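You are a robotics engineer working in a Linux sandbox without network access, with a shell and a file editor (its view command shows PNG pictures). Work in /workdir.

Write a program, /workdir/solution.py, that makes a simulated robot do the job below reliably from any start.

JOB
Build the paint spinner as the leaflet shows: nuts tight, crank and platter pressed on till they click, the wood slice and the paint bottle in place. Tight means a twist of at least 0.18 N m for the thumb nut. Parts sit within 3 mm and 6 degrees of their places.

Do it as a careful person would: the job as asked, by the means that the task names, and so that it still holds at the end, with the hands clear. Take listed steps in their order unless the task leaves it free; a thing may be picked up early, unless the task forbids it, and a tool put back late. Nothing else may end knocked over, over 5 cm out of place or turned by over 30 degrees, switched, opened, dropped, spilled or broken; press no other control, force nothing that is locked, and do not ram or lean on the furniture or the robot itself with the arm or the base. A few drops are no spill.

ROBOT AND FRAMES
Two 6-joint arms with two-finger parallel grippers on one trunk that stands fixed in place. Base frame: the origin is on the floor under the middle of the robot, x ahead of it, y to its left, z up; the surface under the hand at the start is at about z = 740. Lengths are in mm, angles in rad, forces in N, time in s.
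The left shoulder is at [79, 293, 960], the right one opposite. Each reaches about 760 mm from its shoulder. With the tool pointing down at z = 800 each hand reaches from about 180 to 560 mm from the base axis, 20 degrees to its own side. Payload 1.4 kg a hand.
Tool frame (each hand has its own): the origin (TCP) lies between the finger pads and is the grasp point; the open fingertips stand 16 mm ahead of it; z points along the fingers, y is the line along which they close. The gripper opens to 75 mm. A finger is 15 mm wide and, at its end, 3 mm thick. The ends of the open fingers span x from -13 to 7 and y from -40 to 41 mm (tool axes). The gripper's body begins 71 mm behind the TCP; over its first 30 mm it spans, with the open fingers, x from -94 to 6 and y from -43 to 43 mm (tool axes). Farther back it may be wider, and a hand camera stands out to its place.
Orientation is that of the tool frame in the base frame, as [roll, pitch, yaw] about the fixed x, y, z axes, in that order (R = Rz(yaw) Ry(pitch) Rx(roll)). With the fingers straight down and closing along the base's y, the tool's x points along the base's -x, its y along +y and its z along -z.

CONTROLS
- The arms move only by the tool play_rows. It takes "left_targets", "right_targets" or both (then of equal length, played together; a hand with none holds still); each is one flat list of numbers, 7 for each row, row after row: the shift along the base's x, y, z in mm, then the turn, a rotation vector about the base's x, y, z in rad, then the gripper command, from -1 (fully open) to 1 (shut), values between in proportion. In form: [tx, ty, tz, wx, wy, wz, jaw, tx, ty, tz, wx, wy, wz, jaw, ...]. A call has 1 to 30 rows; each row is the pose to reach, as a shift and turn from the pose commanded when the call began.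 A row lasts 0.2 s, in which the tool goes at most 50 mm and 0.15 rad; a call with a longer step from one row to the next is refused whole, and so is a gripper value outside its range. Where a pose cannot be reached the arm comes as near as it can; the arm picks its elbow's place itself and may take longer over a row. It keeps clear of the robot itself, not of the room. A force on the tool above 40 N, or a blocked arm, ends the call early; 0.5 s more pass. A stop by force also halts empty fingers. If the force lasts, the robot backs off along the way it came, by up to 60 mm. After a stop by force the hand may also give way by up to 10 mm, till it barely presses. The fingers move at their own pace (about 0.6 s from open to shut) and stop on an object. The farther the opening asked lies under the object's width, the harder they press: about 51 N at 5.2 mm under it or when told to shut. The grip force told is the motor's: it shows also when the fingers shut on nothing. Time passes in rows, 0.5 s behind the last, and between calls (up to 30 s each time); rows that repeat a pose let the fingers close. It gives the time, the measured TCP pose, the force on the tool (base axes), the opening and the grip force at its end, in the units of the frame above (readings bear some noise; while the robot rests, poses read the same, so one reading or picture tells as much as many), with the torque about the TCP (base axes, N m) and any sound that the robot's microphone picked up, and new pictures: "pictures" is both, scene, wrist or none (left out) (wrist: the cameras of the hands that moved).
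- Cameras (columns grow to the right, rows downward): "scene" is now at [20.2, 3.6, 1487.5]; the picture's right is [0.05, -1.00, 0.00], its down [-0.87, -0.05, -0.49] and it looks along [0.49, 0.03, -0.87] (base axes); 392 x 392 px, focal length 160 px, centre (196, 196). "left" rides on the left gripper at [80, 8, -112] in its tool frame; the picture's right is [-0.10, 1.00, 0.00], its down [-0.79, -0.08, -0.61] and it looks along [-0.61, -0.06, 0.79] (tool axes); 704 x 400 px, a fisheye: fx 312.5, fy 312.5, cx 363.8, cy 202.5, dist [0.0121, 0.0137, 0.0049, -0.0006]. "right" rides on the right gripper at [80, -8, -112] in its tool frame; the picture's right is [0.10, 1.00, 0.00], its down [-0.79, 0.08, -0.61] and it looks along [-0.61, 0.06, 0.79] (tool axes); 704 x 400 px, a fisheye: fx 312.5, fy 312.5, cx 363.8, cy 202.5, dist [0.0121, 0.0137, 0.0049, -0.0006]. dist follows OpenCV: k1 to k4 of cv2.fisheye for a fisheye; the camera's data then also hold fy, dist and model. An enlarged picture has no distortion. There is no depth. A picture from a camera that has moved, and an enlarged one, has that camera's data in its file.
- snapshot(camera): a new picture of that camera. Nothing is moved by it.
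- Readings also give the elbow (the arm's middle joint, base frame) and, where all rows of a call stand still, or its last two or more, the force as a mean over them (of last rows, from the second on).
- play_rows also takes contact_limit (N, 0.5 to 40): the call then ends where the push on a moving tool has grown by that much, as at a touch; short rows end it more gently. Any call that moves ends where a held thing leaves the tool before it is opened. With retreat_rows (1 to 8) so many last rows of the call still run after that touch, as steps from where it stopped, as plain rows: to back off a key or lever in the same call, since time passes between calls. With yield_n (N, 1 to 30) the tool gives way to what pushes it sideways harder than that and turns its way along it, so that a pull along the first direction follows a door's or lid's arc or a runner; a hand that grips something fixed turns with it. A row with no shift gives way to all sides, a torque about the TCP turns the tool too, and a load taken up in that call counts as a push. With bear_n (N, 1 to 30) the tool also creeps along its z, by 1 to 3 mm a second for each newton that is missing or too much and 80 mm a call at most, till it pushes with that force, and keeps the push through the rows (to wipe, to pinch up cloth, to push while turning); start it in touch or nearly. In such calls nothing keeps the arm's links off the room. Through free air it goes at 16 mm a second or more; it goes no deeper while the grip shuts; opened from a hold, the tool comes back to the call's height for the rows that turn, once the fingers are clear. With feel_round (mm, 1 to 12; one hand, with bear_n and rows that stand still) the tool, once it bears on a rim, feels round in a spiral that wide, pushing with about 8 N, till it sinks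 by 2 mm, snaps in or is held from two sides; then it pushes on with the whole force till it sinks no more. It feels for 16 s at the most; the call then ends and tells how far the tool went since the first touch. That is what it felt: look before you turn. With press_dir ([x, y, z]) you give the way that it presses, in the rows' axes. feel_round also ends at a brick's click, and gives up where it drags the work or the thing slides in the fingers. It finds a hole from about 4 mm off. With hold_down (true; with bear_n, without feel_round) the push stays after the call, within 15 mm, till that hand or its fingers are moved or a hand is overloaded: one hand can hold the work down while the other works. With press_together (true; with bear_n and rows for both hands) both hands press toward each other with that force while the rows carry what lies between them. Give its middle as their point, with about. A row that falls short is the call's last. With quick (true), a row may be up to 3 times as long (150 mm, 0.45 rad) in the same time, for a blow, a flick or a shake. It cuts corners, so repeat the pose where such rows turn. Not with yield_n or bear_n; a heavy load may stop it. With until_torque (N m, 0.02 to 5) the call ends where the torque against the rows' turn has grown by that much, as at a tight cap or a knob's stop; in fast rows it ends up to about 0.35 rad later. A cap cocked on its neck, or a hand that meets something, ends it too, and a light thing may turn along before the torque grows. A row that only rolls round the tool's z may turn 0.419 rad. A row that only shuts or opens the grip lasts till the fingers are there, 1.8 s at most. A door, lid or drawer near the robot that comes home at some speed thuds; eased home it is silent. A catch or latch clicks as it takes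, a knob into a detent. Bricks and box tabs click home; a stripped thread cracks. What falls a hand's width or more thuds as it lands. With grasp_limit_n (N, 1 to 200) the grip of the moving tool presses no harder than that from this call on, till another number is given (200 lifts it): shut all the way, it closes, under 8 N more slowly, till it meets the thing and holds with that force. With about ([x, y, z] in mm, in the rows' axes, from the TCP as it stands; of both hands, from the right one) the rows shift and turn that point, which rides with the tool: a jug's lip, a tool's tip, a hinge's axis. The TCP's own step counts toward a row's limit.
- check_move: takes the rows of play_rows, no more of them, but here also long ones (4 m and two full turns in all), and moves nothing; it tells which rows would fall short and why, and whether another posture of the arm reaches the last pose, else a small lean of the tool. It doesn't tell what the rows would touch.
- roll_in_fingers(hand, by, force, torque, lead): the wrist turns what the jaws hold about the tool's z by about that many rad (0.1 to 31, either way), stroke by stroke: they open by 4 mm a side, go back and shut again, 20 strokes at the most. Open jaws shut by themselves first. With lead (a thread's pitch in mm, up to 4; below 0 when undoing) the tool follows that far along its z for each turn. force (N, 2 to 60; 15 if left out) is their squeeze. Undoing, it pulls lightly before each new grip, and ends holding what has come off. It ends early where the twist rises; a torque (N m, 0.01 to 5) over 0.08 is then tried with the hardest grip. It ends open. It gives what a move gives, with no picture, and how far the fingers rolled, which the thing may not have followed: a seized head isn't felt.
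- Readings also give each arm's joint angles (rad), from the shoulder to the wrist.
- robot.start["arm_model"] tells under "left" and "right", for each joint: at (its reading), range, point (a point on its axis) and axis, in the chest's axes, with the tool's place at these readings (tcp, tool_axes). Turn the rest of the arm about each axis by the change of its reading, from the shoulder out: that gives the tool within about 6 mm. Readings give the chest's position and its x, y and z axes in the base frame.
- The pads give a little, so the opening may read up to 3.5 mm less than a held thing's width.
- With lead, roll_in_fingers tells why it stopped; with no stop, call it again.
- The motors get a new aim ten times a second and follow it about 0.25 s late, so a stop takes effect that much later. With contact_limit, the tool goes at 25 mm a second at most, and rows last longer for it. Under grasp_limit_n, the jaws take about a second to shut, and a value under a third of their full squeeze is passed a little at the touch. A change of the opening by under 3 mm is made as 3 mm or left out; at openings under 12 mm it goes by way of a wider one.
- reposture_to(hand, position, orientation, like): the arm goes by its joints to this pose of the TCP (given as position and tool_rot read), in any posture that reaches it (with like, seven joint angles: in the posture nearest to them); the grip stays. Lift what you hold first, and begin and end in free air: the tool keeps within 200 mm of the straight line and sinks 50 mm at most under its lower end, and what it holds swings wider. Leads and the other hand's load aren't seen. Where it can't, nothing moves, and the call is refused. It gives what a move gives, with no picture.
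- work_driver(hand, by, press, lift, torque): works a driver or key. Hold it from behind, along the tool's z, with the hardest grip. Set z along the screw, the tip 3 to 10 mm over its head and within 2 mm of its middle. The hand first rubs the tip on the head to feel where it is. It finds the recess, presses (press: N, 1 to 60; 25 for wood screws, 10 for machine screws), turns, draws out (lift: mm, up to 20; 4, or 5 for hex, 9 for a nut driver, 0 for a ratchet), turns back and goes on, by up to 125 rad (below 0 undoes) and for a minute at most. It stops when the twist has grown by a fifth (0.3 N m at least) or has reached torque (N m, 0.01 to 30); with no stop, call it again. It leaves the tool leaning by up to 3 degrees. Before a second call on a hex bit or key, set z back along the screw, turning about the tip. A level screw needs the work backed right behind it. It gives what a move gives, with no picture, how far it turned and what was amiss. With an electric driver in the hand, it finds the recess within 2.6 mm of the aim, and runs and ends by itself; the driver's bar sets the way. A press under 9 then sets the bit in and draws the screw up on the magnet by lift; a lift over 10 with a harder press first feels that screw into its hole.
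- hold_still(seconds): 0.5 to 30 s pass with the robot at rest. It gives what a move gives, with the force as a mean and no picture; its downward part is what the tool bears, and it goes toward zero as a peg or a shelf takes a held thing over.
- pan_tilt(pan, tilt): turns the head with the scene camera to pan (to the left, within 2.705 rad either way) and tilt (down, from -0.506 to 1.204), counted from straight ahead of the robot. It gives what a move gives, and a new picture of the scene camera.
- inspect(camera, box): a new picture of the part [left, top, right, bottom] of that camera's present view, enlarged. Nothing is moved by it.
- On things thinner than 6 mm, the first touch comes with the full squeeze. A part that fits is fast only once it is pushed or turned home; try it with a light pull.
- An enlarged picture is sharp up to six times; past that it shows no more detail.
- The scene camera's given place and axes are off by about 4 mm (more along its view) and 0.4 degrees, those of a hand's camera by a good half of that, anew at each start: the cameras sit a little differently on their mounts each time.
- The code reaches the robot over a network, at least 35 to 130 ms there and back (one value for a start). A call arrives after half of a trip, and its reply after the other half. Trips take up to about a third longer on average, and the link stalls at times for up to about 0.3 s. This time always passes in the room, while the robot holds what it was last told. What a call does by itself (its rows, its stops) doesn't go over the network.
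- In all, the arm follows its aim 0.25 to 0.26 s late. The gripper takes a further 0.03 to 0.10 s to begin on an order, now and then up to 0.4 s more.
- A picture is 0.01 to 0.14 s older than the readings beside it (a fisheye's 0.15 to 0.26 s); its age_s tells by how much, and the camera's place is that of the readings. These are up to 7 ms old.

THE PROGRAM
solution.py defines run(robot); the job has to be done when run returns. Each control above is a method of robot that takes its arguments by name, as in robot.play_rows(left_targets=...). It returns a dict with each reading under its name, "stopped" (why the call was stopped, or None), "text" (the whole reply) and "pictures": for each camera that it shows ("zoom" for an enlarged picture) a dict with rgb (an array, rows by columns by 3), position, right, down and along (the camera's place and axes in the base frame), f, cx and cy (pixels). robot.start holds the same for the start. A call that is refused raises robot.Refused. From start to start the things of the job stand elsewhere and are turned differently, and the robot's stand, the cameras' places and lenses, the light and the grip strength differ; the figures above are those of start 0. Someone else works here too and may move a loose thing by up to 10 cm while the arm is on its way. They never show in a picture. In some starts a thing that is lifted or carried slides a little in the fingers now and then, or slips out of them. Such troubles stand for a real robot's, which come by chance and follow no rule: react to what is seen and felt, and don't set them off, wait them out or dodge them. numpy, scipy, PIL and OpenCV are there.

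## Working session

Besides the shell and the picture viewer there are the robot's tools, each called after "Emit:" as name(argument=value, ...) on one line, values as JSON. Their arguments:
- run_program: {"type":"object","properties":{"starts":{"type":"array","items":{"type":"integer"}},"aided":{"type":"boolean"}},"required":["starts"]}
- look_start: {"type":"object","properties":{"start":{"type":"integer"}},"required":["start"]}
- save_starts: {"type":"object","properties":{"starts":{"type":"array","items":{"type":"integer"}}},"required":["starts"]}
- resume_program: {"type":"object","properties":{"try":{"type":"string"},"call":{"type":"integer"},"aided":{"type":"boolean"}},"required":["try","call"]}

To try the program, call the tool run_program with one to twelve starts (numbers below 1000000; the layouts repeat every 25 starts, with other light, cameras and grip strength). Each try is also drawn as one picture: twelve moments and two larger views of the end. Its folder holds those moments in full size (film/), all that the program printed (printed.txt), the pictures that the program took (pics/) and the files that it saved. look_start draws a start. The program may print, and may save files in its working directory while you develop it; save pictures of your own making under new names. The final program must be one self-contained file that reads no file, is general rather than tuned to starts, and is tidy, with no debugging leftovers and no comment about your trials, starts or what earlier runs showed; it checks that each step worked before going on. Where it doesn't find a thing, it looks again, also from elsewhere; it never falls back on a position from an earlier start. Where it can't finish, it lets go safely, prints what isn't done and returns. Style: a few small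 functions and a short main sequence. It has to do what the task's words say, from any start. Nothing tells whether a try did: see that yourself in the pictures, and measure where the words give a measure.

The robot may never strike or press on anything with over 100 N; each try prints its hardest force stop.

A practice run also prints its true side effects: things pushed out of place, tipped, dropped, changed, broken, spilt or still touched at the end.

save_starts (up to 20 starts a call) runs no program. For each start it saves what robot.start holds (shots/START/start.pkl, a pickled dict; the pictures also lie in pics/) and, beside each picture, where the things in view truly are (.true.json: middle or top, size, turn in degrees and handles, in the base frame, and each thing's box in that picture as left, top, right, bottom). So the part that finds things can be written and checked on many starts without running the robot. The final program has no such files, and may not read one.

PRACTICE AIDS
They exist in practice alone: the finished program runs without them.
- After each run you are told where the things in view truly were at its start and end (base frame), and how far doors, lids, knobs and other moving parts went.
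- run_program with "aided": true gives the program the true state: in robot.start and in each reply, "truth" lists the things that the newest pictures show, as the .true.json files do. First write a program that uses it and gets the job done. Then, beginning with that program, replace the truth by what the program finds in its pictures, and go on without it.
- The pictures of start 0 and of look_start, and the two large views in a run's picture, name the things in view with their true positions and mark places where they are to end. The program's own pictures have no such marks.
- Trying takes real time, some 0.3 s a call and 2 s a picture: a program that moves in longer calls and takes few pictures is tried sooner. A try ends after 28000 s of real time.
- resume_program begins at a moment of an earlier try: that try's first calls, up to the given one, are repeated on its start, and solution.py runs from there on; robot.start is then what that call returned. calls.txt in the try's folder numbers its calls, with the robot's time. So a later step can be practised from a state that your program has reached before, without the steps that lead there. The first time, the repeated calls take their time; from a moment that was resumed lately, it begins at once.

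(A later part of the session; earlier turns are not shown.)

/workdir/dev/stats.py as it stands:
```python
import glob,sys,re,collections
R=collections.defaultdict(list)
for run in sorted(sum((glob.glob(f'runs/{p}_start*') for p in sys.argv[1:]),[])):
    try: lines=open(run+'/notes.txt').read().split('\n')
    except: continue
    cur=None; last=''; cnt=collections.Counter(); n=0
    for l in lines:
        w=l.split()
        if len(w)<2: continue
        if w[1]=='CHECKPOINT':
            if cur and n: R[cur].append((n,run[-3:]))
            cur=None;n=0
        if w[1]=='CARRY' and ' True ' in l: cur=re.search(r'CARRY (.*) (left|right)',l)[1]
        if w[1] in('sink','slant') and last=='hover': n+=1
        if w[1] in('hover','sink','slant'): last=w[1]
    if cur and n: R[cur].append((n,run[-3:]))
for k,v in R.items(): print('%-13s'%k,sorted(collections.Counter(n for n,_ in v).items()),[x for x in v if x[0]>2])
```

```bash
cd /workdir; wc -l dev/src/*.py; python dev/stats.py 033 2>&1 | tail -40; grep -n "SETBACK" runs/033_*/notes.txt | head -40
```

```text
  118 dev/src/a_geom.py
  211 dev/src/b_view.py
  228 dev/src/c_shape.py
  207 dev/src/d_parts.py
  172 dev/src/e_arm.py
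  131 dev/src/f_survey.py
  245 dev/src/g_plan.py
  190 dev/src/h_bench.py
  473 dev/src/i_hand.py
 1975 total
washer        [(1, 36)] []
large gear    [(1, 12)] []
medium gear   [(1, 12)] []
small gear    [(1, 12)] []
sleeve        [(1, 21), (2, 3)] []
cover         [(1, 7), (2, 4), (3, 1)] [(3, '218')]
thumb nut     [(1, 24)] []
crank         [(1, 11), (2, 1)] []
splash guard  [(1, 11), (3, 1)] [(3, '216')]
platter       [(1, 11), (2, 1)] []
wood slice    [(1, 12)] []
paint bottle  [(1, 12)] []
runs/033_start212/notes.txt:198: 260 SETBACK the small gear is not where it was
runs/033_start215/notes.txt:330: 420 SETBACK the cover does not sit well
runs/033_start216/notes.txt:74: 124 SETBACK the washer is not where it was
runs/033_start217/notes.txt:1:  13 SETBACK the base is not to be seen
runs/033_start217/notes.txt:326: 458 SETBACK the sleeve is not where it was
runs/033_start222/notes.txt:120: 186 SETBACK the washer is not where it was
runs/033_start223/notes.txt:180: 250 SETBACK the medium gear is not where it was
```

```bash
cd /workdir; cat dev/src/a_geom.py dev/src/b_view.py dev/src/c_shape.py
```

```text
import copy
import itertools
from collections import Counter
from contextlib import suppress
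from dataclasses import dataclass, field, replace

import cv2
import numpy as np
from scipy.spatial.transform import Rotation

TABLE_Z = 740.0
DEG = np.pi / 180
UP = np.array([0.0, 0.0, 1.0])


# ---------------------------------------------------------------- poses (4 x 4 matrices, mm)

def rot(vector):
    return Rotation.from_rotvec(vector).as_matrix()


def rotvec(matrix):
    return Rotation.from_matrix(matrix).as_rotvec()


def pose(position=(0, 0, 0), rotation=np.eye(3)):
    out = np.eye(4)
    out[:3, :3], out[:3, 3] = rotation, position
    return out


def upright(x, y, z, yaw=0.0):
    return pose((x, y, z), rot(UP * yaw))


def yaw_of(frame):
    return np.arctan2(frame[1, 0], frame[0, 0])


def on_table(frame):
    return upright(*frame[:2, 3], TABLE_Z, yaw_of(frame))


def inv(frame):
    return pose(-frame[:3, :3].T @ frame[:3, 3], frame[:3, :3].T)


def apply(frame, points):
    return np.asarray(points) @ frame[:3, :3].T + frame[:3, 3]


def apart(a, b):
    """Level distance between two poses."""
    return np.linalg.norm(a[:2, 3] - b[:2, 3])


def lean_of(frame):
    return np.arccos(np.clip(frame[2, 2], -1, 1))


def shifted(frame, shift):
    return pose(frame[:3, 3] + shift, frame[:3, :3])


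def wrap(angle, period=2 * np.pi):
    return (angle + period / 2) % period - period / 2


def unit(vectors):
    return vectors / (np.linalg.norm(vectors, axis=-1, keepdims=True) + 1e-9)


# ---------------------------------------------------------------- kinematics

SHOULDER = {"left": np.array([60.0, 300.0, 960.0]), "right": np.array([60.0, -300.0, 960.0])}
SHOULDER_OFFSET, UPPER_ARM, FOREARM, WRIST_LINK = 20.0, 264.0, 252.2, 74.0
WRIST_IN_TOOL = np.array([-44.0, 0.0, -166.3])
TOOL_DOWN = np.diag([-1.0, 1.0, -1.0])
PLATE_CORNER = np.array([160.0, 440.0, 880.0])


def tool_rotation(heading, tilt):
    """Fingers down, closing level and across the heading, tips leaning ahead by tilt."""
    return rot(UP * heading) @ rot([0, -tilt, 0]) @ TOOL_DOWN


def inverse_kinematics(side, tool):
    """Swing, shoulder, elbow bend, wrist pitch, wrist side and roll for tool poses, and the arm's stretch."""
    x, y, z = (tool[..., :3, :3] @ WRIST_IN_TOOL + tool[..., :3, 3] - SHOULDER[side]).T
    swing = np.arctan2(y, x)
    hand = rot(-np.multiply.outer(swing, UP)) @ tool[..., :3, :3] @ TOOL_DOWN
    lean, aside = np.arctan2(-hand[..., 0, 2], hand[..., 2, 2]), np.arcsin(np.clip(-hand[..., 1, 2], -1, 1))
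    roll = np.arctan2(hand[..., 1, 0], hand[..., 1, 1])
    out = np.hypot(x, y) - SHOULDER_OFFSET - WRIST_LINK * np.sin(lean)
    up = z + WRIST_LINK * np.cos(lean)
    stretch = np.hypot(out, up)
    bend = np.arccos(np.clip((stretch ** 2 - UPPER_ARM ** 2 - FOREARM ** 2) / (2 * UPPER_ARM * FOREARM), -1, 1))
    shoulder = np.arctan2(out, up) - np.arctan2(FOREARM * np.sin(bend), UPPER_ARM + FOREARM * np.cos(bend))
    return np.array([swing, shoulder, bend, np.pi - 0.240 - shoulder - bend - lean, aside, roll]), stretch


def forward_kinematics(side, joints):
    swing, shoulder, bend, pitch, aside, roll = joints
    lean = np.pi - 0.240 - shoulder - bend - pitch
    out = SHOULDER_OFFSET + UPPER_ARM * np.sin(shoulder) + FOREARM * np.sin(shoulder + bend) + WRIST_LINK * np.sin(lean)
    up = UPPER_ARM * np.cos(shoulder) + FOREARM * np.cos(shoulder + bend) - WRIST_LINK * np.cos(lean)
    wrist = SHOULDER[side] + np.transpose([out * np.cos(swing), out * np.sin(swing), up])
    turn = Rotation.from_euler("ZYX", np.transpose([swing, -lean, aside])).as_matrix() @ rot(np.multiply.outer(roll, UP))
    tool = np.eye(4) + np.zeros((*np.shape(swing), 4, 4))
    tool[..., :3, :3], tool[..., :3, 3] = turn @ TOOL_DOWN, wrist - turn @ TOOL_DOWN @ WRIST_IN_TOOL
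    return tool


def trunk_gap(side, tool):
    """How far the gripper's body and its camera stay from the plate that carries the arms, and from the shoulder."""
    body, camera = (tool[..., :3, :] @ [*point, 1] for point in ((-44, 0, -60), (80, 0, -112)))
    gaps = [np.linalg.norm(np.maximum(np.abs(point) - PLATE_CORNER, 0), axis=-1) for point in (body, camera)]
    return np.min([gaps[0] - 88, gaps[1] - 33, np.linalg.norm((camera - SHOULDER[side])[..., :2], axis=-1) - 105], axis=0)


# ---------------------------------------------------------------- pictures

class View:
    """A picture with its lens and the camera's pose in the world."""

    def __init__(self, picture):
        self.rgb = np.ascontiguousarray(picture["rgb"])
        self.focal, self.centre = picture["f"], np.array([picture["cx"], picture["cy"]]) - 0.5
        self.dist = picture.get("dist")
        u, _, v = np.linalg.svd(np.array([picture["right"], picture["down"], picture["along"]], float).T)
        self.frame = pose(picture["position"], u @ v)
        self.free = np.full(self.rgb.shape[:2], 255, np.uint8)
        self.smoothed = {}

    def tones(self, scale):
        """The picture smoothed for its scale in pixels a millimetre, with contrast alike in light and shade."""
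        sigma = max(0.6, round(0.15 * scale, 1))
        if sigma not in self.smoothed:
            self.smoothed[sigma] = np.log(blur(self.rgb.astype(np.float32), sigma) + 25)
        return self.smoothed[sigma]

    def without(self, things, margin):
        """The same view with these things masked out."""
        view = copy.copy(self)
        view.free = self.free.copy()
        for thing in things:
            for layer in thing.shape.layers:
                view.hide(apply(thing.frame, layer.hull), margin)
        return view

    def nudged(self, step):
        view = copy.copy(self)
        view.frame = nudged(self.frame, step, self.frame[:3, 3])
        return view

    def pixels(self, local):
        """Pixels of points given in the camera's axes; points behind it land far outside."""
        if self.dist is None:
            return self.centre + self.focal * local[..., :2] / np.maximum(local[..., 2:], 1e-3)
        radius = np.linalg.norm(local[..., :2], axis=-1, keepdims=True) + 1e-9
        angle = np.arctan2(radius, local[..., 2:])
        bent = angle * np.polyval([*self.dist[::-1], 1], angle ** 2)
        return self.centre + self.focal * local[..., :2] * np.where(angle < 1.12, bent, 9) / radius

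    def project(self, points):
        return self.pixels(apply(inv(self.frame), points))

    def sample(self, image, pixels):
        return cv2.remap(image, np.clip(pixels, -9, 9999).astype(np.float32), None, cv2.INTER_LINEAR)

    def sees(self, pixels):
        return self.sample(self.free, np.atleast_3d(pixels.T).T).reshape(pixels.shape[:-1]) == 255

    def hide(self, points, margin=2):
        """Mark the convex outline of these world points as not to be used."""
        local = apply(inv(self.frame), points)
        pixels = self.pixels(local[local[:, 2] > 5])
        pixels = pixels[np.abs(pixels).max(axis=1) < 2500]
        if len(pixels) > 2:
            hull = cv2.convexHull(np.round(pixels).astype(np.int32))
            cv2.fillConvexPoly(self.free, hull, 0)
            cv2.polylines(self.free, [hull], True, 0, 2 * margin)


def blur(image, sigma, valid=None):
    if valid is None:
        return cv2.GaussianBlur(image, (0, 0), sigma)
    weight = valid.astype(np.float32)
    return blur(image * weight[..., None], sigma) / (blur(weight, sigma)[..., None] + 1e-4)


def grain(rgb, valid):
    """Fine brightness and colour pattern of a surface, free of shading and exposure."""
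    logs = np.log(rgb.astype(np.float32) + 10)
    logs = np.dstack([logs[..., 1], 2 * (logs[..., 0] - logs[..., 2])])
    return np.tanh((blur(logs, 0.9, valid) - blur(logs, 6, valid)) * 10) * valid[..., None]


def robust_step(jacobian, residual, scale, prior, offset):
    """Gauss-Newton step with Cauchy weights; prior holds the standard deviation of each unknown."""
    step = np.zeros(len(prior))
    for width in (4, 2, 1, 1, 1):
        miss = (residual - jacobian @ step).reshape(len(residual), -1)
        weight = 1 / (1 + (miss ** 2).sum(axis=1) / (width * scale) ** 2)
        rows = (jacobian.T * np.sqrt(weight) / scale).T.reshape(-1, len(prior))
        wanted = (residual.T * np.sqrt(weight) / scale).T.ravel()
        normal = rows.T @ rows + np.diag(1 / prior ** 2)
        step = np.linalg.solve(normal, rows.T @ wanted - offset / prior ** 2)
    return step, weight, np.linalg.inv(normal)


def nudged(frame, step, pivot):
    """The frame after a small shift and a turn about the pivot."""
    return pose(pivot + step[:3], rot(step[3:])) @ pose(-pivot) @ frame


def motion_jacobian(points, pivot):
    """How points move with the six numbers that nudged() takes."""
    turn = np.cross(np.eye(3), (points - pivot)[:, None, :]).transpose(0, 2, 1)
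    return np.concatenate([np.broadcast_to(np.eye(3), turn.shape), turn], axis=2)


def table_jacobian(places, eye):
    """How the table points that a camera sees move when it is nudged."""
    rays = places - eye
    level = np.broadcast_to(np.eye(2), (len(rays), 2, 2))
    return np.concatenate([level, -(rays[:, :2] / rays[:, 2:])[..., None]], axis=2) @ motion_jacobian(places, eye)


class TableMap:
    """The table top seen from straight above, one pixel a millimetre. Its wood grain tells where a hand camera is."""

    ORIGIN, SHAPE, HALF = np.array([100, -760]), (800, 1520), 14

    def __init__(self, views):
        rows, columns = np.indices(self.SHAPE, np.float32)
        self.grid = np.dstack([rows + self.ORIGIN[0], columns + self.ORIGIN[1], 0 * rows + TABLE_Z]).astype(np.float32)
        self.eye = views[0].frame[:3, 3]
        self.rgb, self.seen = np.zeros(self.grid.shape, np.float32), np.zeros(self.SHAPE, bool)
        for view in views:
            self.paste(view)
        cy, cx = self.eye[:2] - self.ORIGIN + 0.5
        self.view = View({"rgb": self.rgb, "f": self.eye[2] - TABLE_Z, "cx": cx, "cy": cy, "position": self.eye,
                          "right": (0, 1, 0), "down": (1, 0, 0), "along": (0, 0, -1)})
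        self.view.free = self.seen * np.uint8(255)
        self.grain = self.usable = None

    def paste(self, view):
        pixels = view.project(self.grid)
        rgb, inside = view.sample(view.rgb, pixels).astype(np.float32), view.sees(pixels)
        shared = inside & self.seen
        if shared.sum() > 200:
            rgb *= np.median((self.rgb[shared] + 1) / (rgb[shared] + 1), axis=0)
        new = inside & ~self.seen
        self.rgb[new], self.seen[new] = rgb[new], True

    def cell(self, points):
        return np.clip(np.round(np.asarray(points)[..., :2] - self.ORIGIN).astype(int), 0, np.array(self.SHAPE) - 1)

    def learn_grain(self, bare):
        self.usable, self.grain = bare, grain(self.rgb, bare)

    def matches(self, view, reach):
        """Patches of the picture found again on the map: their places, shifts and how sharply these are fixed."""
        eye, half = view.frame[:3, 3], self.HALF
        span = min(420.0, 3.5 * (eye[2] - TABLE_Z))
        edge = half + reach
        low = np.maximum(self.cell(eye - span), edge)
        high = np.minimum(self.cell(eye + span), np.array(self.SHAPE) - edge - 1)
        area = np.s_[low[0]:high[0], low[1]:high[1]]
        grid = self.grid[area]
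        pixels = view.project(grid)
        valid = view.sees(pixels) & (np.linalg.norm(grid[..., :2] - eye[:2], axis=2) < span)
        flat = grain(view.sample(blur(view.rgb, max(0.3, 0.4 * view.focal / (1.5 * (eye[2] - TABLE_Z)))), pixels), valid)
        whole = cv2.blur((valid & self.usable[area]).astype(np.float32), (2 * half + 1,) * 2, borderType=cv2.BORDER_CONSTANT)
        stride = max(8, int(np.sqrt((whole > 0.9).sum() / (150 if reach > 6 else 350))))
        found = []
        for i, j in np.argwhere(whole[half:-half:stride, half:-half:stride] > 0.9) * stride + half:
            row, column = low + (i, j)
            score = cv2.matchTemplate(self.grain[row - edge:row + edge + 1, column - edge:column + edge + 1],
                                      flat[i - half:i + half + 1, j - half:j + half + 1], cv2.TM_CCORR_NORMED)
            a, b = np.unravel_index(score.argmax(), score.shape)
            if score[a, b] < 0.6 or min(a, b) == 0 or max(a, b) == 2 * reach:
                continue
            s = score[a - 1:a + 2, b - 1:b + 2].astype(float)
            cross = (s[0, 2] + s[2, 0] - s[0, 0] - s[2, 2]) / 4
            curve = np.array([[2 * s[1, 1] - s[0, 1] - s[2, 1], cross], [cross, 2 * s[1, 1] - s[1, 0] - s[1, 2]]])
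            if np.linalg.eigvalsh(curve)[0] > 0.002:
                fine = np.linalg.solve(curve, [(s[2, 1] - s[0, 1]) / 2, (s[1, 2] - s[1, 0]) / 2]).clip(-1, 1)
                sharp = np.linalg.cholesky(curve / (1.02 - s[1, 1]) / 2).T
                found.append((grid[i, j], np.array([a, b]) - reach + fine, sharp))
        return [np.array(column, float) for column in zip(*found)]

    def locate(self, view, reach):
        """Correct the view's pose; returns the covariance of the fix about the camera, or None."""
        start, offset = view.frame, np.zeros(6)
        prior = np.array([3, 3, 3, 0.02, 0.02, 0.02]) * reach / 6
        for window in [w for w in (30, 12, 5) if w <= reach] + [2]:
            found = self.matches(view, window)
            if not found or len(found[0]) < 12:
                break
            places, shifts, sharp = found
            if window > 5:
                _, agree = cv2.findHomography(places[:, :2], places[:, :2] + shifts, cv2.RANSAC, 2.0)
                if agree is None or agree.sum() < 12:
                    break
                places, shifts, sharp = (column[agree.ravel() > 0] for column in found)
            eye = view.frame[:3, 3]
            step, weight, spread = robust_step(sharp @ table_jacobian(places, eye), (sharp @ shifts[..., None])[..., 0],
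                                               0.1 * window + 0.1, prior, offset)
            view.frame, offset = nudged(view.frame, step, eye), offset + step
            if window == 2 and (weight > 0.5).sum() >= 12:
                self.quality = (weight > 0.5).sum(), len(weight)  # dbg
                return spread
        view.frame = start
        return None

    def tilt_error(self, views):
        """The turn of the scene camera that makes the map agree with these located hand pictures."""
        rows, misses = [], []
        for k, view in enumerate(views):
            places, shifts, sharp = self.matches(view, 3)
            row = np.zeros((len(places), 2, 2 + 6 * len(views)))
            row[..., :2] = -table_jacobian(places, self.eye)[..., 3:5]
            row[..., 2 + 6 * k:8 + 6 * k] = table_jacobian(places, view.frame[:3, 3])
            rows.append(sharp @ row)
            misses.append((sharp @ shifts[..., None])[..., 0])
        prior = np.r_[0.01, 0.01, [10, 10, 10, 0.03, 0.03, 0.03] * len(views)]
        return robust_step(np.vstack(rows), np.vstack(misses), 0.3, prior, 0 * prior)[0][:2]


# ---------------------------------------------------------------- shapes, and fitting them to pictures

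def circle(radius, x=0.0, y=0.0, corners=48, first=0.0):
    turns = first + np.arange(corners) * 2 * np.pi / corners
    return np.c_[x + radius * np.cos(turns), y + radius * np.sin(turns)]


def rectangle(length, width):
    corners = np.array([[1, -1], [1, 1], [-1, 1], [-1, -1]]) * [length / 2, width / 2]
    return np.linspace(corners, np.roll(corners, -1, axis=0), 6, endpoint=False, axis=1).reshape(-1, 2)


def box_points(*spans, step=np.inf):
    return np.array(list(itertools.product(*(np.linspace(a, b, 2 + int(abs(b - a) // step)) for a, b in spans))))


def cog(teeth, *flank):
    """A gear's outline from one tooth flank, given as (radius, half thickness) from root to tip."""
    tooth = [(r, -w) for r, w in flank] + list(flank[::-1])
    return np.vstack([tooth @ rot(-UP * 2 * np.pi * k / teeth)[:2, :2] for k in range(teeth)])


class Layer:
    """An anticlockwise outline, less its holes, that stands between two heights. A thin one shows its top rim only."""

    CELL, BORDER = 0.25, 20

    def __init__(self, low, high, outline, *holes):
        self.low, self.high, self.loops = low, high, [outline] + [hole[::-1] for hole in holes]
        self.hull = np.vstack([np.c_[outline, 0 * outline[:, 0] + z] for z in (low, high)])
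        self.corner = outline.min(axis=0) - self.BORDER
        inside = np.zeros(np.int32((outline.max(axis=0) + self.BORDER - self.corner) / self.CELL) + 1, np.uint8)
        cv2.fillPoly(inside, [np.int32((loop - self.corner)[:, ::-1] / self.CELL * 8) for loop in self.loops], 1, shift=3)
        self.flat = self.CELL * (cv2.distanceTransform(1 - inside, cv2.DIST_L2, 5) - cv2.distanceTransform(inside, cv2.DIST_L2, 5))

    def moved(self, frame):
        loops = [loop @ frame[:2, :2].T + frame[:2, 3] for loop in self.loops]
        return Layer(self.low + frame[2, 3], self.high + frame[2, 3], loops[0], *(hole[::-1] for hole in loops[1:]))

    def level_gap(self, points):
        cell = np.clip(np.int32((points[..., :2] - self.corner) / self.CELL + 0.5), 0, np.array(self.flat.shape) - 1)
        return self.flat[cell[..., 0], cell[..., 1]]

    def gap(self, points):
        """Distance from the layer or what lies under it."""
        return np.maximum(self.level_gap(points), points[..., 2] - self.high)

    def hides(self, points, eye, margin):
        heights = np.linspace(self.low, self.high, int((self.high - self.low) / 1.2) + 2)
        part = (heights - points[:, 2:]) / (eye[2] - points[:, 2:])
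        crossings = points[:, None, :2] + part[..., None] * (eye - points)[:, None, :2]
        return ((self.level_gap(crossings) < margin) & (part > 0) & (part < 1)).any(axis=1)

    def edges(self, eye, spacing):
        """Rows of point, tangent and outward direction along the rims and down the outline as seen from eye."""
        rows = []
        for loop in self.loops:
            sides = np.roll(loop, -1, axis=0) - loop
            ends = np.r_[0, np.cumsum(np.linalg.norm(sides, axis=1))]
            along = np.arange(spacing / 2, ends[-1], spacing)
            k = np.searchsorted(ends, along) - 1
            out = np.c_[unit(sides)[:, ::-1] * [1, -1], 0 * ends[1:]]
            points = loop[k] + unit(sides[k]) * (along - ends[k])[:, None]
            for z in (self.high, self.low)[:1 + (self.high - self.low > 1.1)]:
                rows.append(np.c_[points, 0 * k + z, unit(sides[k]), 0 * k, out[k] + UP * np.sign(eye[2] - z)])
            facing = ((eye[:2] - loop) * out[:, :2]).sum(axis=1) > 0
            if loop is self.loops[0] and self.high - self.low > 1.1:
                for k in np.flatnonzero(facing != np.roll(facing, 1)):
                    rows += [[[*loop[k], z, *UP, *unit(out[k] + out[k - 1])]]
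                             for z in np.arange(self.low + spacing / 2, self.high, spacing)]
        return np.vstack(rows)


class Shape:
    def __init__(self, *layers):
        self.layers = layers
        self.height = max(layer.high for layer in layers)
        self.hull = np.vstack([layer.hull for layer in layers])
        self.radius = np.linalg.norm(self.hull[:, :2], axis=1).max()

    def hides(self, frame, points, eye, margin):
        """Which of these points the shape, at this pose, hides from the eye."""
        points, eye = apply(inv(frame), points), apply(inv(frame), eye)
        return np.any([layer.hides(points, eye, margin) for layer in self.layers], axis=0)

    def footprint(self):
        """Level points that fill the shape's outline."""
        points = box_points(*zip(self.hull.min(axis=0)[:2], self.hull.max(axis=0)[:2]), (0, 0), step=12)[::2]
        inside = np.min([layer.gap(points) for layer in self.layers], axis=0) < 0.5
        return np.vstack([points[inside], max(self.layers, key=lambda layer: layer.flat.size).hull[::6] * [1, 1, 0]])

    def all_edges(self, eye, spacing):
        return np.vstack([layer.edges(eye, spacing) for layer in self.layers])

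    def edges(self, frame, view, others=(), spacing=1.5):
        """Points and tangents, in the shape's frame, of the edges that the view shows."""
        eye = view.frame[:3, 3]
        rows = self.all_edges(apply(inv(frame), eye), spacing)
        rows = rows[view.sees(view.project(apply(frame, rows[:, :3])))]
        rows = rows[~self.hides(frame, apply(frame, rows[:, :3] + 0.4 * rows[:, 6:]), eye, 0)]
        for other in others:
            rows = rows[~other.shape.hides(other.frame, apply(frame, rows[:, :3] + 1.2 * rows[:, 6:]), eye, 0.8)]
        return rows[:, :3], rows[:, 3:6]


class Tipped(Shape):
    """A shape that has been turned and now rests on another side. Rest is its pose over the middle of that side."""

    def __init__(self, shape, turn):
        hull = shape.hull @ turn.T
        self.whole, self.rest = shape, pose(-(hull.min(axis=0) + hull.max(axis=0) * [1, 1, 0]) / [2, 2, 1], turn)
        pieces = [np.float32(apply(self.rest, layer.hull)) for layer in shape.layers]
        super().__init__(*(Layer(piece[:, 2].min(), piece[:, 2].max(), cv2.convexHull(piece[:, :2].copy())[:, 0])
                           for piece in pieces))

    def hides(self, frame, points, eye, margin):
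        points, eye = apply(inv(frame @ self.rest), points), apply(inv(frame @ self.rest), eye)
        rays, span = unit(eye - points), np.linalg.norm(self.whole.hull, axis=1).max()
        along = np.maximum(-(points * rays).sum(axis=1, keepdims=True) - span, 0) + np.arange(0, 2 * span, 0.8)
        way = points[:, None] + along[..., None] * rays[:, None]
        return np.any([(layer.gap(way) < margin) & (way[..., 2] > layer.low) for layer in self.whole.layers], axis=(0, 2))

    def all_edges(self, eye, spacing):
        rows = self.whole.all_edges(apply(inv(self.rest), eye), spacing).reshape(-1, 3, 3) @ self.rest[:3, :3].T
        rows[:, 0] += self.rest[:3, 3]
        return rows.reshape(-1, 9)


def edge_normals(view, points, tangents):
    pixels = view.project(points)
    return pixels, unit(view.project(points + 0.1 * tangents) - pixels)[:, ::-1] * [1, -1]


def scale_at(view, frame):
    return view.focal / np.linalg.norm(frame[:3, 3] - view.frame[:3, 3])


def doubled(normals):
    x, y = normals.T
    return np.c_[x * x - y * y, 2 * x * y]


def edge_directions(view, scale):
    """For each pixel the doubled angle of the edge there, as a vector as long as the edge is clear (0 to 1)."""
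    gx, gy = (cv2.Scharr(view.tones(scale), cv2.CV_32F, *axis) / 32 * max(1, 0.3 * scale) for axis in ((1, 0), (0, 1)))
    xx, yy, xy = (gx * gx).sum(axis=2), (gy * gy).sum(axis=2), (gx * gy).sum(axis=2)
    return blur(np.dstack([xx - yy, 2 * xy]) / (xx + yy + 0.05 ** 2)[..., None], max(0.5, 0.3 * scale))


def search(view, shape, frame, reach, turns=(0.0,), others=(), directions=None):
    """The best of the shape's level shifts and turns, and how well its edges match there."""
    if directions is None:
        directions = edge_directions(view, scale_at(view, frame))
    steps = np.arange(-reach, reach + 0.1, 1.0)
    shifts = np.array([(x, y, 0) for x in steps for y in steps])
    best = (-1.0, frame)
    for turn in turns:
        turned = frame @ upright(0, 0, 0, turn)
        points, tangents = shape.edges(turned, view, others, max(1.5, shape.radius / 25))
        if len(points) < 10:
            continue
        points = apply(turned, points)
        _, normals = edge_normals(view, points, tangents @ turned[:3, :3].T)
        scores = (view.sample(directions, view.project(points + shifts[:, None])) * doubled(normals)).sum(axis=2).mean(axis=1)
        if scores.max() > best[0]:
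            best = scores.max(), shifted(turned, shifts[scores.argmax()])
    return best


def agreement(view, shape, frame, others):
    """For each edge point of the shape, how well the picture's edge there runs like it (up to 1), and its normal."""
    points, tangents = shape.edges(frame, view, others)
    if len(points) < 12:
        return np.zeros(1), np.zeros((1, 2))
    pixels, normals = edge_normals(view, apply(frame, points), tangents @ frame[:3, :3].T)
    return (view.sample(edge_directions(view, scale_at(view, frame)), pixels[None])[0] * doubled(normals)).sum(axis=1), normals


def evidence(views, shape, frame, others=()):
    """The agreement in the best of the pictures, taken over the edges of the direction that fits worst."""
    agreements = [agreement(view, shape, frame, others) for view in views]
    return max(np.linalg.eigvals(np.linalg.solve(normals.T @ normals + np.eye(2), normals.T * scores @ normals)).real.min()
               for scores, normals in agreements)


def edge_misses(view, image, points, tangents, window):
    """How far, in mm across each edge, the picture shows it from where it is expected; how the miss changes as
    the point moves; and how clear the edge is."""
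    pixels, normals = edge_normals(view, points, tangents)
    change = np.stack([((view.project(points + 0.1 * axis) - pixels) * normals).sum(axis=1) * 10 for axis in np.eye(3)], 1)
    scale = np.linalg.norm(change, axis=1) + 1e-6
    across = np.arange(-16, 17) / 12 * window
    lines = pixels[:, None] + normals[:, None] * (scale[:, None] * across)[..., None]
    beside = (normals[:, ::-1] * [1, -1] * scale[:, None] * 0.4)[:, None]
    profile = sum(view.sample(image, lines + k * beside) for k in (-1, 0, 1)) / 3
    slope = np.linalg.norm(profile[:, 2:] - profile[:, :-2], axis=2) / (window / 6 * np.minimum(scale, 3.3))[:, None]
    peaks = (slope[:, 1:-1] >= slope[:, 2:]) & (slope[:, 1:-1] > slope[:, :-2])
    k = (peaks * np.sqrt(slope[:, 1:-1]) * np.exp(-(across[2:-2] / window) ** 2)).argmax(axis=1)
    left, middle, right = (slope[np.arange(len(k)), k + n] for n in range(3))
    miss = across[k + 2] + window / 24 * np.clip((right - left) / (2 * middle - left - right + 1e-9), -1, 1)
    clear = middle ** 2 / (middle ** 2 + 0.03 ** 2) * peaks.any(axis=1) * view.sees(lines[np.arange(len(k)), k + 2])
    return miss, change / scale[:, None], clear


def refine(views, shape, frame, prior, others=(), windows=(2.0, 1.2, 0.8)):
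    """Fit the shape's edges; prior gives the freedom of shift and turn. Returns the pose and the share matched."""
    pivot, offset, share = frame[:3, 3], np.zeros(6), 0.0
    images = [view.tones(scale_at(view, frame)) for view in views]
    for window in windows:
        rows, misses, clears = [], [], []
        for view, image in zip(views, images):
            points, tangents = shape.edges(frame, view, others, 1.0)
            if len(points):
                points = apply(frame, points)
                miss, change, clear = edge_misses(view, image, points, tangents @ frame[:3, :3].T, window)
                rows.append((change[:, None] @ motion_jacobian(points, pivot))[:, 0] * np.sqrt(clear)[:, None])
                misses.append(miss * np.sqrt(clear))
                clears.append(clear)
        if not rows:
            return frame, 0.0
        step, weight, _ = robust_step(np.vstack(rows), np.concatenate(misses), 0.1 + 0.15 * window, np.array(prior), offset)
        frame, offset, share = nudged(frame, step, pivot), offset + step, np.mean(weight * np.concatenate(clears))
    return frame, share


ON_TABLE = (1.0, 1.0, 1e-4, 1e-6, 1e-6, 0.05)
```

```bash
cd /workdir; cat dev/src/d_parts.py dev/src/e_arm.py
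```

```text
# ---------------------------------------------------------------- the kit (outlines stop short of the bevels)

BOARD_TOP, ROW_Y, WELL = 18.0, 5.0, (112.0, -43.0)
STUDS, AXLES = (-122.0, 122.0), (-60.2, 6.4, 48.5)
ROUND = 0


@dataclass(eq=False)
class Pinch:
    """A way to take hold of a thing."""
    width: float             # between the fingers
    height: float            # of the fingertips over the thing's underside
    at: tuple = (0.0, 0.0)
    turns: tuple = (0.0,)
    squeeze: float = 200.0

    @property
    def opening(self):
        return min(75.0, self.width + 14)


@dataclass(eq=False)
class Kind:
    name: str
    count: int
    tint: tuple              # logarithm of its colour over that of the table's wood
    symmetry: int            # how often it looks the same in a full turn
    shape: Shape
    pinches: list
    least: float = 0.18      # evidence that a picture has to give of it
    falls: list = field(default_factory=list)    # the same part as it lies when it has fallen over

    def __post_init__(self):
        self.part, self.fallen = self, isinstance(self.shape, Tipped)

    def may_fall(self, angle, width, point, symmetry=1, ends=0, spin=0, shape=None):
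        """Add a way to lie: spun about its axis and tipped over by angles in degrees. To be stood up, it is pinched
        across this point of it; to be shifted only, also by its flat ends where their distance is given."""
        tipped = Tipped(shape or self.shape, rot([0, angle * DEG, 0]) @ rot(UP * spin * DEG))
        (x, y, z), middle = apply(tipped.rest, [point, (0, 0, ends / 2)])
        pinches = [Pinch(width, max(1.5, z - 6), (x + ahead, y), (turn,), self.pinches[0].squeeze)
                   for turn, ahead in ((0, 10), (np.pi, 3))]
        pinches += [Pinch(ends, middle[2] - 6, middle[:2], (-np.pi / 2, np.pi / 2))] if ends else []
        self.falls.append(replace(self, symmetry=symmetry, shape=tipped, pinches=pinches, least=0.1, falls=[]))
        self.falls[-1].part = self

    def alike(self, frame):
        """The poses that put such a thing in the same place."""
        count = self.symmetry or 24
        return frame[..., None, :, :] @ [upright(0, 0, 0, 2 * np.pi * k / count) for k in range(count)]


@dataclass(eq=False)
class Thing:
    kind: Kind
    frame: np.ndarray
    shape: Shape


def gear(teeth, height):
    pitch = 1.75 * teeth
    flank = (pitch - 4.5, 2.3), (pitch - 0.4, 2.4), (pitch + 2.85, 0.7)
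    return Shape(Layer(0.4, 9.6, cog(teeth, *flank)), Layer(9.6, height - 0.8, circle(8.9), circle(4.25)))


def base_shape():
    layers = [Layer(0.5, 17.5, rectangle(280, 134), circle(14.9, *WELL))]
    for places, radius, tip, height in (STUDS, 2.9, 2.0, 61.0), (AXLES, 3.95, 2.5, 45.6):
        for x in places:
            layers += [Layer(BOARD_TOP, height - 2.7, circle(radius, x, ROW_Y)),
                       Layer(height - 0.2, height, circle(tip, x, ROW_Y))]
    return Shape(*layers)


def cover_shape():
    holes = [circle(3.75, x) for x in STUDS] + [circle(9.8, x) for x in AXLES]
    return Shape(Layer(0.5, 7.5, rectangle(272, 42), *holes), Layer(7.5, 11.1, circle(14.9, AXLES[2]), holes[-1]))


def ring(low, high, *radii):
    return Layer(low, high, *map(circle, radii))


def tube(height, outer, inner):
    return Shape(ring(0.65, height - 0.75, outer, inner), ring(height - 0.7, height, outer - 0.6, inner + 0.65))


def nut_shape():
    def dodecagons(*radii):
        return [circle(radius, corners=12, first=15 * DEG) for radius in radii]

    return Shape(Layer(4.5, 12.3, *dodecagons(13, 3.3)), Layer(12.3, 13, *dodecagons(12.4, 3.9)),
                 Layer(3.8, 3.9, *dodecagons(12.4, 3.9)), ring(0.6, 3.8, 6.5, 3.4))


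def crank_shape():
    arm = np.vstack([circle(18, corners=12)[3:10], circle(8.5, 31.5, corners=12)[[10, 11, 0, 1, 2]]])
    handle = [Layer(z - 1, z, circle(radius, 31.5)) for z, radius in ((18.7, 6.4), (35.1, 7.4), (39.1, 4.95))]
    return Shape(Layer(12.5, 18.4, arm), ring(1.5, 8.7, 17.9), *handle)


BASE = Kind("base", 1, (0.27, 0.27, 0.3), 1, base_shape(), [Pinch(8, 22, (AXLES[1], ROW_Y), np.arange(24) * 15 * DEG)])
COVER = Kind("cover", 1, (-0.56, -0.07, 0.72), 1, cover_shape(), [Pinch(42, 1.5, (0, 0), (0, np.pi))], 0.36)
GUARD = Kind("splash guard", 1, (0.11, 0.29, 0.58), ROUND,
             Shape(ring(1, 34.6, 54, 50.8), ring(0.8, 2.6, 50.8, 15.6)), [Pinch(3, 22, (0, 52.4), (0, np.pi))])
LARGE_GEAR = Kind("large gear", 1, (0.31, 0.29, -0.7), 24, gear(24, 38), [Pinch(18, 15)])
PLATTER = Kind("platter", 1, (-0.86, 0.13, 0.5), ROUND,
               Shape(ring(16.5, 20.5, 28.9, 24.8), ring(13.5, 16.5, 28.9), ring(0.8, 13.5, 13)), [Pinch(58, 10)])
MEDIUM_GEAR = Kind("medium gear", 1, (-0.72, 0, -0.18), 14, gear(14, 21), [Pinch(18, 11.5)])
SLICE = Kind("wood slice", 1, (0.41, 0.44, 0.48), ROUND, Shape(ring(15.6, 16.1, 21.9), ring(0.8, 14.9, 24)), [Pinch(48, 9)])
SMALL_GEAR = Kind("small gear", 1, (-0.17, -1.0, -0.88), 10, gear(10, 38), [Pinch(18, 15)])
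CRANK = Kind("crank", 1, (0.44, 0.11, -0.18), 1, crank_shape(),
             [Pinch(36, 4, (0, 0), (0, np.pi)), Pinch(58, 8, (11, 0), (-np.pi / 2, np.pi / 2))])
BOTTLE = Kind("paint bottle", 1, (0.19, 0.07, -1.35), ROUND,
              Shape(ring(1.1, 43.7, 14.1), ring(51.6, 61.8, 8.1), ring(61.8, 77.5, 1.6)), [Pinch(28, 30, squeeze=20)])
NUT = Kind("thumb nut", 2, (0.1, 0.05, -0.55), 12, nut_shape(), [Pinch(25.5, 5.5)])
WASHER = Kind("washer", 3, (0.32, 0.5, 0.8), ROUND, tube(8, 11, 4.35), [Pinch(22, 1.5)])
SLEEVE = Kind("sleeve", 2, (-1.2, -1.05, -0.73), ROUND, tube(22, 9, 3.35), [Pinch(18, 4)])
PUSH_POINT = Kind("point to push on", 0, (), ROUND, Shape(ring(0, 0, 1)), [Pinch(0, 0, (3, 0))])
GEARS = LARGE_GEAR, MEDIUM_GEAR, SMALL_GEAR
PARTS = COVER, LARGE_GEAR, PLATTER, MEDIUM_GEAR, SLICE, SMALL_GEAR, CRANK, BOTTLE, NUT, WASHER, SLEEVE

WHOLE_CRANK = Shape(CRANK.shape.layers[0], ring(0.8, 9, 17.9, 8.9), ring(9, 12.5, 17.5), Layer(19.5, 36, circle(7.4, 31.5)), CRANK.shape.layers[-1])
WASHER.may_fall(90, 22, (0, 0, 3), 2, ends=8)
SLEEVE.may_fall(90, 18, (0, 0, 9), 2, ends=22)
BOTTLE.may_fall(90, 28, (0, 0, 26))
NUT.may_fall(90, 25.5, (0, 0, 5.5), ends=13)
NUT.may_fall(180, 25.5, (3, 0, 7), 12)
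SMALL_GEAR.may_fall(111, 18, (0, 0, 24), spin=18)
PLATTER.may_fall(40, 58, (0, 0, 16))
PLATTER.may_fall(180, 58, (3, 0, 15), ROUND)
CRANK.may_fall(155, 36, (-3, 0, 10), spin=180, shape=WHOLE_CRANK)
CRANK.may_fall(95, 14.8, (31.5, 0, 25.5), ends=19, spin=72, shape=WHOLE_CRANK)
CRANK.may_fall(95, 14.8, (31.5, 0, 25.5), ends=19, spin=-72, shape=WHOLE_CRANK)


@dataclass(eq=False)
class Seat:
    """A part's place on the base. Entry is the height over it at which the part first meets its pin or rim,
    rise the height at which it rests until it is screwed or pressed home."""
    kind: Kind
    x: float
    y: float
    z: float
    entry: float
    rise: float = 0.0
    yaw: float = 0.0

    def frame(self):
        return upright(self.x, self.y, self.z + self.rise, self.yaw)


def assembly(seats):
    return Shape(*BASE.shape.layers, *(layer.moved(seat.frame()) for seat in seats for layer in seat.kind.shape.layers))


def leaflet_steps():
    large, medium, small = AXLES
    return [*(Seat(WASHER, x, ROW_Y, 18, 27.6) for x in AXLES),
            *(Seat(kind, x, ROW_Y, 26, 19.6) for kind, x in zip(GEARS, AXLES)),
            *(Seat(SLEEVE, x, ROW_Y, 18, 43) for x in STUDS),
            Seat(COVER, 0, ROW_Y, 40, 24),
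            *(Seat(NUT, x, ROW_Y, 48, 7.5, rise=5.5) for x in STUDS),
            Seat(CRANK, large, ROW_Y, 55, 7, rise=2),
            Seat(GUARD, small, ROW_Y, 48, 4),
            Seat(PLATTER, small, ROW_Y, 55, 7, rise=2),
            Seat(SLICE, small, ROW_Y, 70.5, 5),
            Seat(BOTTLE, *WELL, 6, 12)]


# ---------------------------------------------------------------- the hand (tool frame)

# Cross-sections of a finger: z, x on the camera's side, x on the far side, thickness.
FINGER = np.array([[16, 5.6, -1.9, 2.9], [10, 6, -8.9, 3.7], [0, 7, -17.2, 4.7], [-10, 8, -23.9, 5.4],
                   [-28, 9, -34.8, 10.8], [-45, 10, -75.8, 17.1], [-60, 12, -94, 23]])
BODY = box_points((-94, 10), (-48, 48), (-68, -100), step=15)


def finger_sections(width, sign):
    return np.array([box_points((near, far), (sign * width / 2, sign * (width / 2 + thick)), (z, z))[::2]
                     for z, near, far, thick in FINGER])


def hand_points(width):
    """Points all over the fingers, the gripper's body, its camera and the camera's line of sight."""
    points = [BODY, box_points((68, 94), (-22, 22), (-98, -126), step=11), np.linspace((28, 0, -35), (80, 0, -112), 10)]
    for z in np.r_[16:-12:-3, -15:-60:-6]:
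        near, far, thick = (np.interp(-z, -FINGER[:, 0], column) for column in FINGER.T[1:])
        side = box_points((near, far - 3), (width / 2, width / 2 + thick), (z, z), step=7)[::2]
        points += [side, side * [1, -1, 1]]
    return np.vstack(points)


class FingerOutline:
    """The edges of the fingers that stand out in the hand's own picture."""

    def __init__(self, width):
        corners = [finger_sections(width, sign)[:-1] for sign in (1, -1)]
        lines = [np.vstack([c[::-1, 2], c[:1, 0], c[:, 1]]) for c in corners]
        ends = np.vstack([np.stack([line[:-1], line[1:]], axis=1) for line in lines])
        self.points = np.linspace(ends[:, 0], ends[:, 1], 17)[1::2].reshape(-1, 3)
        self.tangents = np.tile(unit(ends[:, 1] - ends[:, 0]), (8, 1))

    def edges(self, *_):
        return self.points, self.tangents


# ---------------------------------------------------------------- arms

class Failure(Exception):
    """A step did not go as planned."""


class Stopped(Failure):
    """A move ended early."""


def heading_of(tool):
    return np.arctan2(-tool[0, 1], tool[1, 1])


class Arm:
    """One arm. Its readings are off by a shift and by a few degrees in the wrist's joints; pictures tell by how much.
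    Its joints trail their commands, so each is led by its lag in the way that it last went, and by its sag."""

    LAG = np.array([3, 13, 9, 5, 4, 5]) * 1e-3

    def __init__(self, bench, side):
        self.bench, self.side, self.sign, self.opening = bench, side, np.sign(SHOULDER[side][1]), 75.0
        self.slip, self.twist, self.sag = np.zeros(3), np.zeros(6), np.zeros(6)
        self.held = self.pinch = self.grasp = self.source = self.last_grip = None
        self.misses = Counter()
        self.start_afresh()
        view = View(bench.state["pictures"][side])
        fingers, _ = refine([view], FingerOutline(self.told("width")), self.aim, (3, 3, 3, 1e-5, 1e-5, 1e-5),
                            windows=(5, 3, 1.5, 1))
        self.mount = inv(fingers) @ view.frame
        self.first_view, self.first_reading = self.masked(view), self.aim

    def start_afresh(self):
        self.aim, self.lead = self.reading(), np.zeros(6)
        self.start_from_here()

    def start_from_here(self):
        """Let the next move begin where the hand is, not where it was sent."""
        self.goal = self.joints_now()

    def told(self, name):
        return self.bench.state[f"{self.side}_{name}"]

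    def holds(self):
        return max(self.pinch.width - 4.5, 0.7) < self.told("width") < self.pinch.width + 3

    def reading(self):
        return pose(self.told("position"), Rotation.from_euler("xyz", self.told("tool_rot")).as_matrix())

    def joints_now(self):
        return inverse_kinematics(self.side, self.reading())[0]

    def joints(self, tools):
        """The joint readings, and the arm's stretch, at true poses of the tool."""
        joints, stretch = inverse_kinematics(self.side, pose(-self.slip) @ tools)
        return (joints.T - self.twist).T, stretch

    def pose_at(self, joints):
        return shifted(forward_kinematics(self.side, joints + self.twist), self.slip)

    def tool(self):
        return self.pose_at(self.joints_now())

    def learn(self, camera, reading):
        """Take over the correction that a located picture gives."""
        true, joints = camera @ inv(self.mount), inverse_kinematics(self.side, reading)[0]
        wrists = [Rotation.from_matrix(rot(-UP * joints[0]) @ frame[:3, :3] @ TOOL_DOWN) for frame in (true, reading)]
        self.twist[3:] = wrap(wrists[0].as_euler("YXZ") - wrists[1].as_euler("YXZ"))
        self.slip = self.slip + true[:3, 3] - self.pose_at(joints)[:3, 3]

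    def limits(self, tools, spare):
        """Whether these poses are near enough for the arm, and whether they are far enough from the trunk.
        Spare (1 for a working pose) leaves room for corrections."""
        joints, stretch = self.joints(tools)
        return ((stretch < 511 - 12 * spare) & (joints[3] < 1.5 - 0.05 * spare),
                trunk_gap(self.side, forward_kinematics(self.side, joints)) > 1 + 6 * spare)

    def reaches(self, tools, spare):
        return np.logical_and(*self.limits(tools, spare))

    def within_reach(self, frame, spare):
        inward = unit((SHOULDER[self.side] - frame[:3, 3]) * [1, 1, 0])
        for _ in range(200):
            near, far = self.limits(frame, spare)
            if near and far:
                break
            frame = shifted(frame, (1, 0, 0) if near else -UP if frame[2, 3] > SHOULDER[self.side][2] else inward)
        return frame

    def line(self, start, end, step):
        """Poses along a straight line, turning the way that the wrist can."""
        swings = [self.joints(frame)[0][0] for frame in (start, end)]
        turn = swings[1] + wrap(heading_of(end) - swings[1]) - swings[0] - wrap(heading_of(start) - swings[0])
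        shift, rest = end[:3, 3] - start[:3, 3], rotvec(rot(-UP * turn) @ end[:3, :3] @ start[:3, :3].T)
        count = int(max(np.linalg.norm(shift) / step, np.hypot(turn, np.linalg.norm(rest)) / min(0.125, step / 80))) + 1
        return [pose(start[:3, 3] + shift * part, rot(UP * turn * part) @ rot(rest * part) @ start[:3, :3])
                for part in np.arange(1, count + 1) / count]

    def command(self):
        """The pose to send for the goal."""
        joints = self.goal + self.lead * self.LAG + self.sag
        joints[2:4] = max(joints[2], 0.24), min(joints[3], 1.53)
        return forward_kinematics(self.side, joints)

    def play(self, aims, **options):
        """Play commanded poses, one a row, or more where a row would be too long."""
        rows = []
        for last, aim in zip([self.aim] + aims, aims):
            move = inv(last) @ aim
            fits = np.linalg.norm(move[:3, 3]) < 49 and np.linalg.norm(rotvec(move[:3, :3])) < 0.147
            rows += [aim] if fits else self.line(last, aim, 45)
        jaw = float(np.clip(1 - self.opening / 37.5, -1, 1))
        for part in np.array_split(rows, (len(rows) + 20) // 21):
            targets = [[*(aim[:3, 3] - self.aim[:3, 3]), *rotvec(aim[:3, :3] @ self.aim[:3, :3].T), jaw] for aim in part]
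            reply = self.bench.call("play_rows", **{f"{self.side}_targets": np.ravel(targets).tolist()}, **options)
            self.aim = part[-1]
            if reply["stopped"]:
                for arm in self.bench.arms:    # a stop sets both arms' commands to their readings
                    arm.start_afresh()
                raise Stopped(reply["stopped"])
            if "out of reach" in reply["text"]:
                self.start_from_here()
                self.aim = self.command()
                raise Failure(f"the {self.side} arm fell short")

    def move(self, *targets, step=35, pause=True, **options):
        """Go through true poses of the tool."""
        aims = []
        for target in targets:
            for frame in self.line(self.pose_at(self.goal), target, step):
                last, self.goal = self.goal, self.joints(self.within_reach(frame, 0.5 * (step > 20)))[0]
                self.lead = np.clip(self.lead + (self.goal - last) / 2e-3, -1, 1)
                aims.append(self.command())
            aims += aims[-1:] * pause
        self.play(aims, **options)

    def settle(self, target, level=1.2, height=2.0):
        """Go to a pose in free air, again and again till the hand is that near it."""
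        gain, most = (0.8, 0.06) if self.held and self.held.kind is BASE else (0.2, 0.008)
        for _ in range(4):
            self.move(target, step=6)
            goal, tool = self.pose_at(self.goal), self.tool()
            miss, turn = (goal - tool)[:3, 3], rotvec(goal[:3, :3] @ tool[:3, :3].T)
            note("  settle", miss, turn / DEG, self.sag * 1e3)  # dbg
            if np.linalg.norm(miss[:2]) < level and abs(miss[2]) < height and np.linalg.norm(turn) < 1.2 * DEG:
                break
            self.sag = np.clip(self.sag + gain * (self.goal - self.joints_now()), -most, most)
            self.start_from_here()

    def set_jaw(self, width, **options):
        self.opening = width
        self.play([self.aim] * 3, **options)

    def picture(self, box=None):
        """The hand camera's picture, or an enlarged part of it."""
        if box is None:
            return self.masked(View(self.bench.call("snapshot", camera=self.side)["pictures"][self.side]))
        return self.masked(View(self.bench.call("inspect", camera=self.side, box=list(map(float, box)))["pictures"]["zoom"]))

    def masked(self, view):
        """The view at the camera's true pose, with the hand itself masked out."""
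        tool = self.tool()
        view.frame = tool @ self.mount
        view.call = len(LOGGED.log) - 1  # dbg
        for sign in (1, -1):
            sections = finger_sections(self.told("width"), sign)
            for pair in zip(sections, sections[1:]):
                view.hide(apply(tool, np.vstack(pair)), int(view.focal / 130))
        view.hide(apply(tool, BODY), 6)
        return view
```

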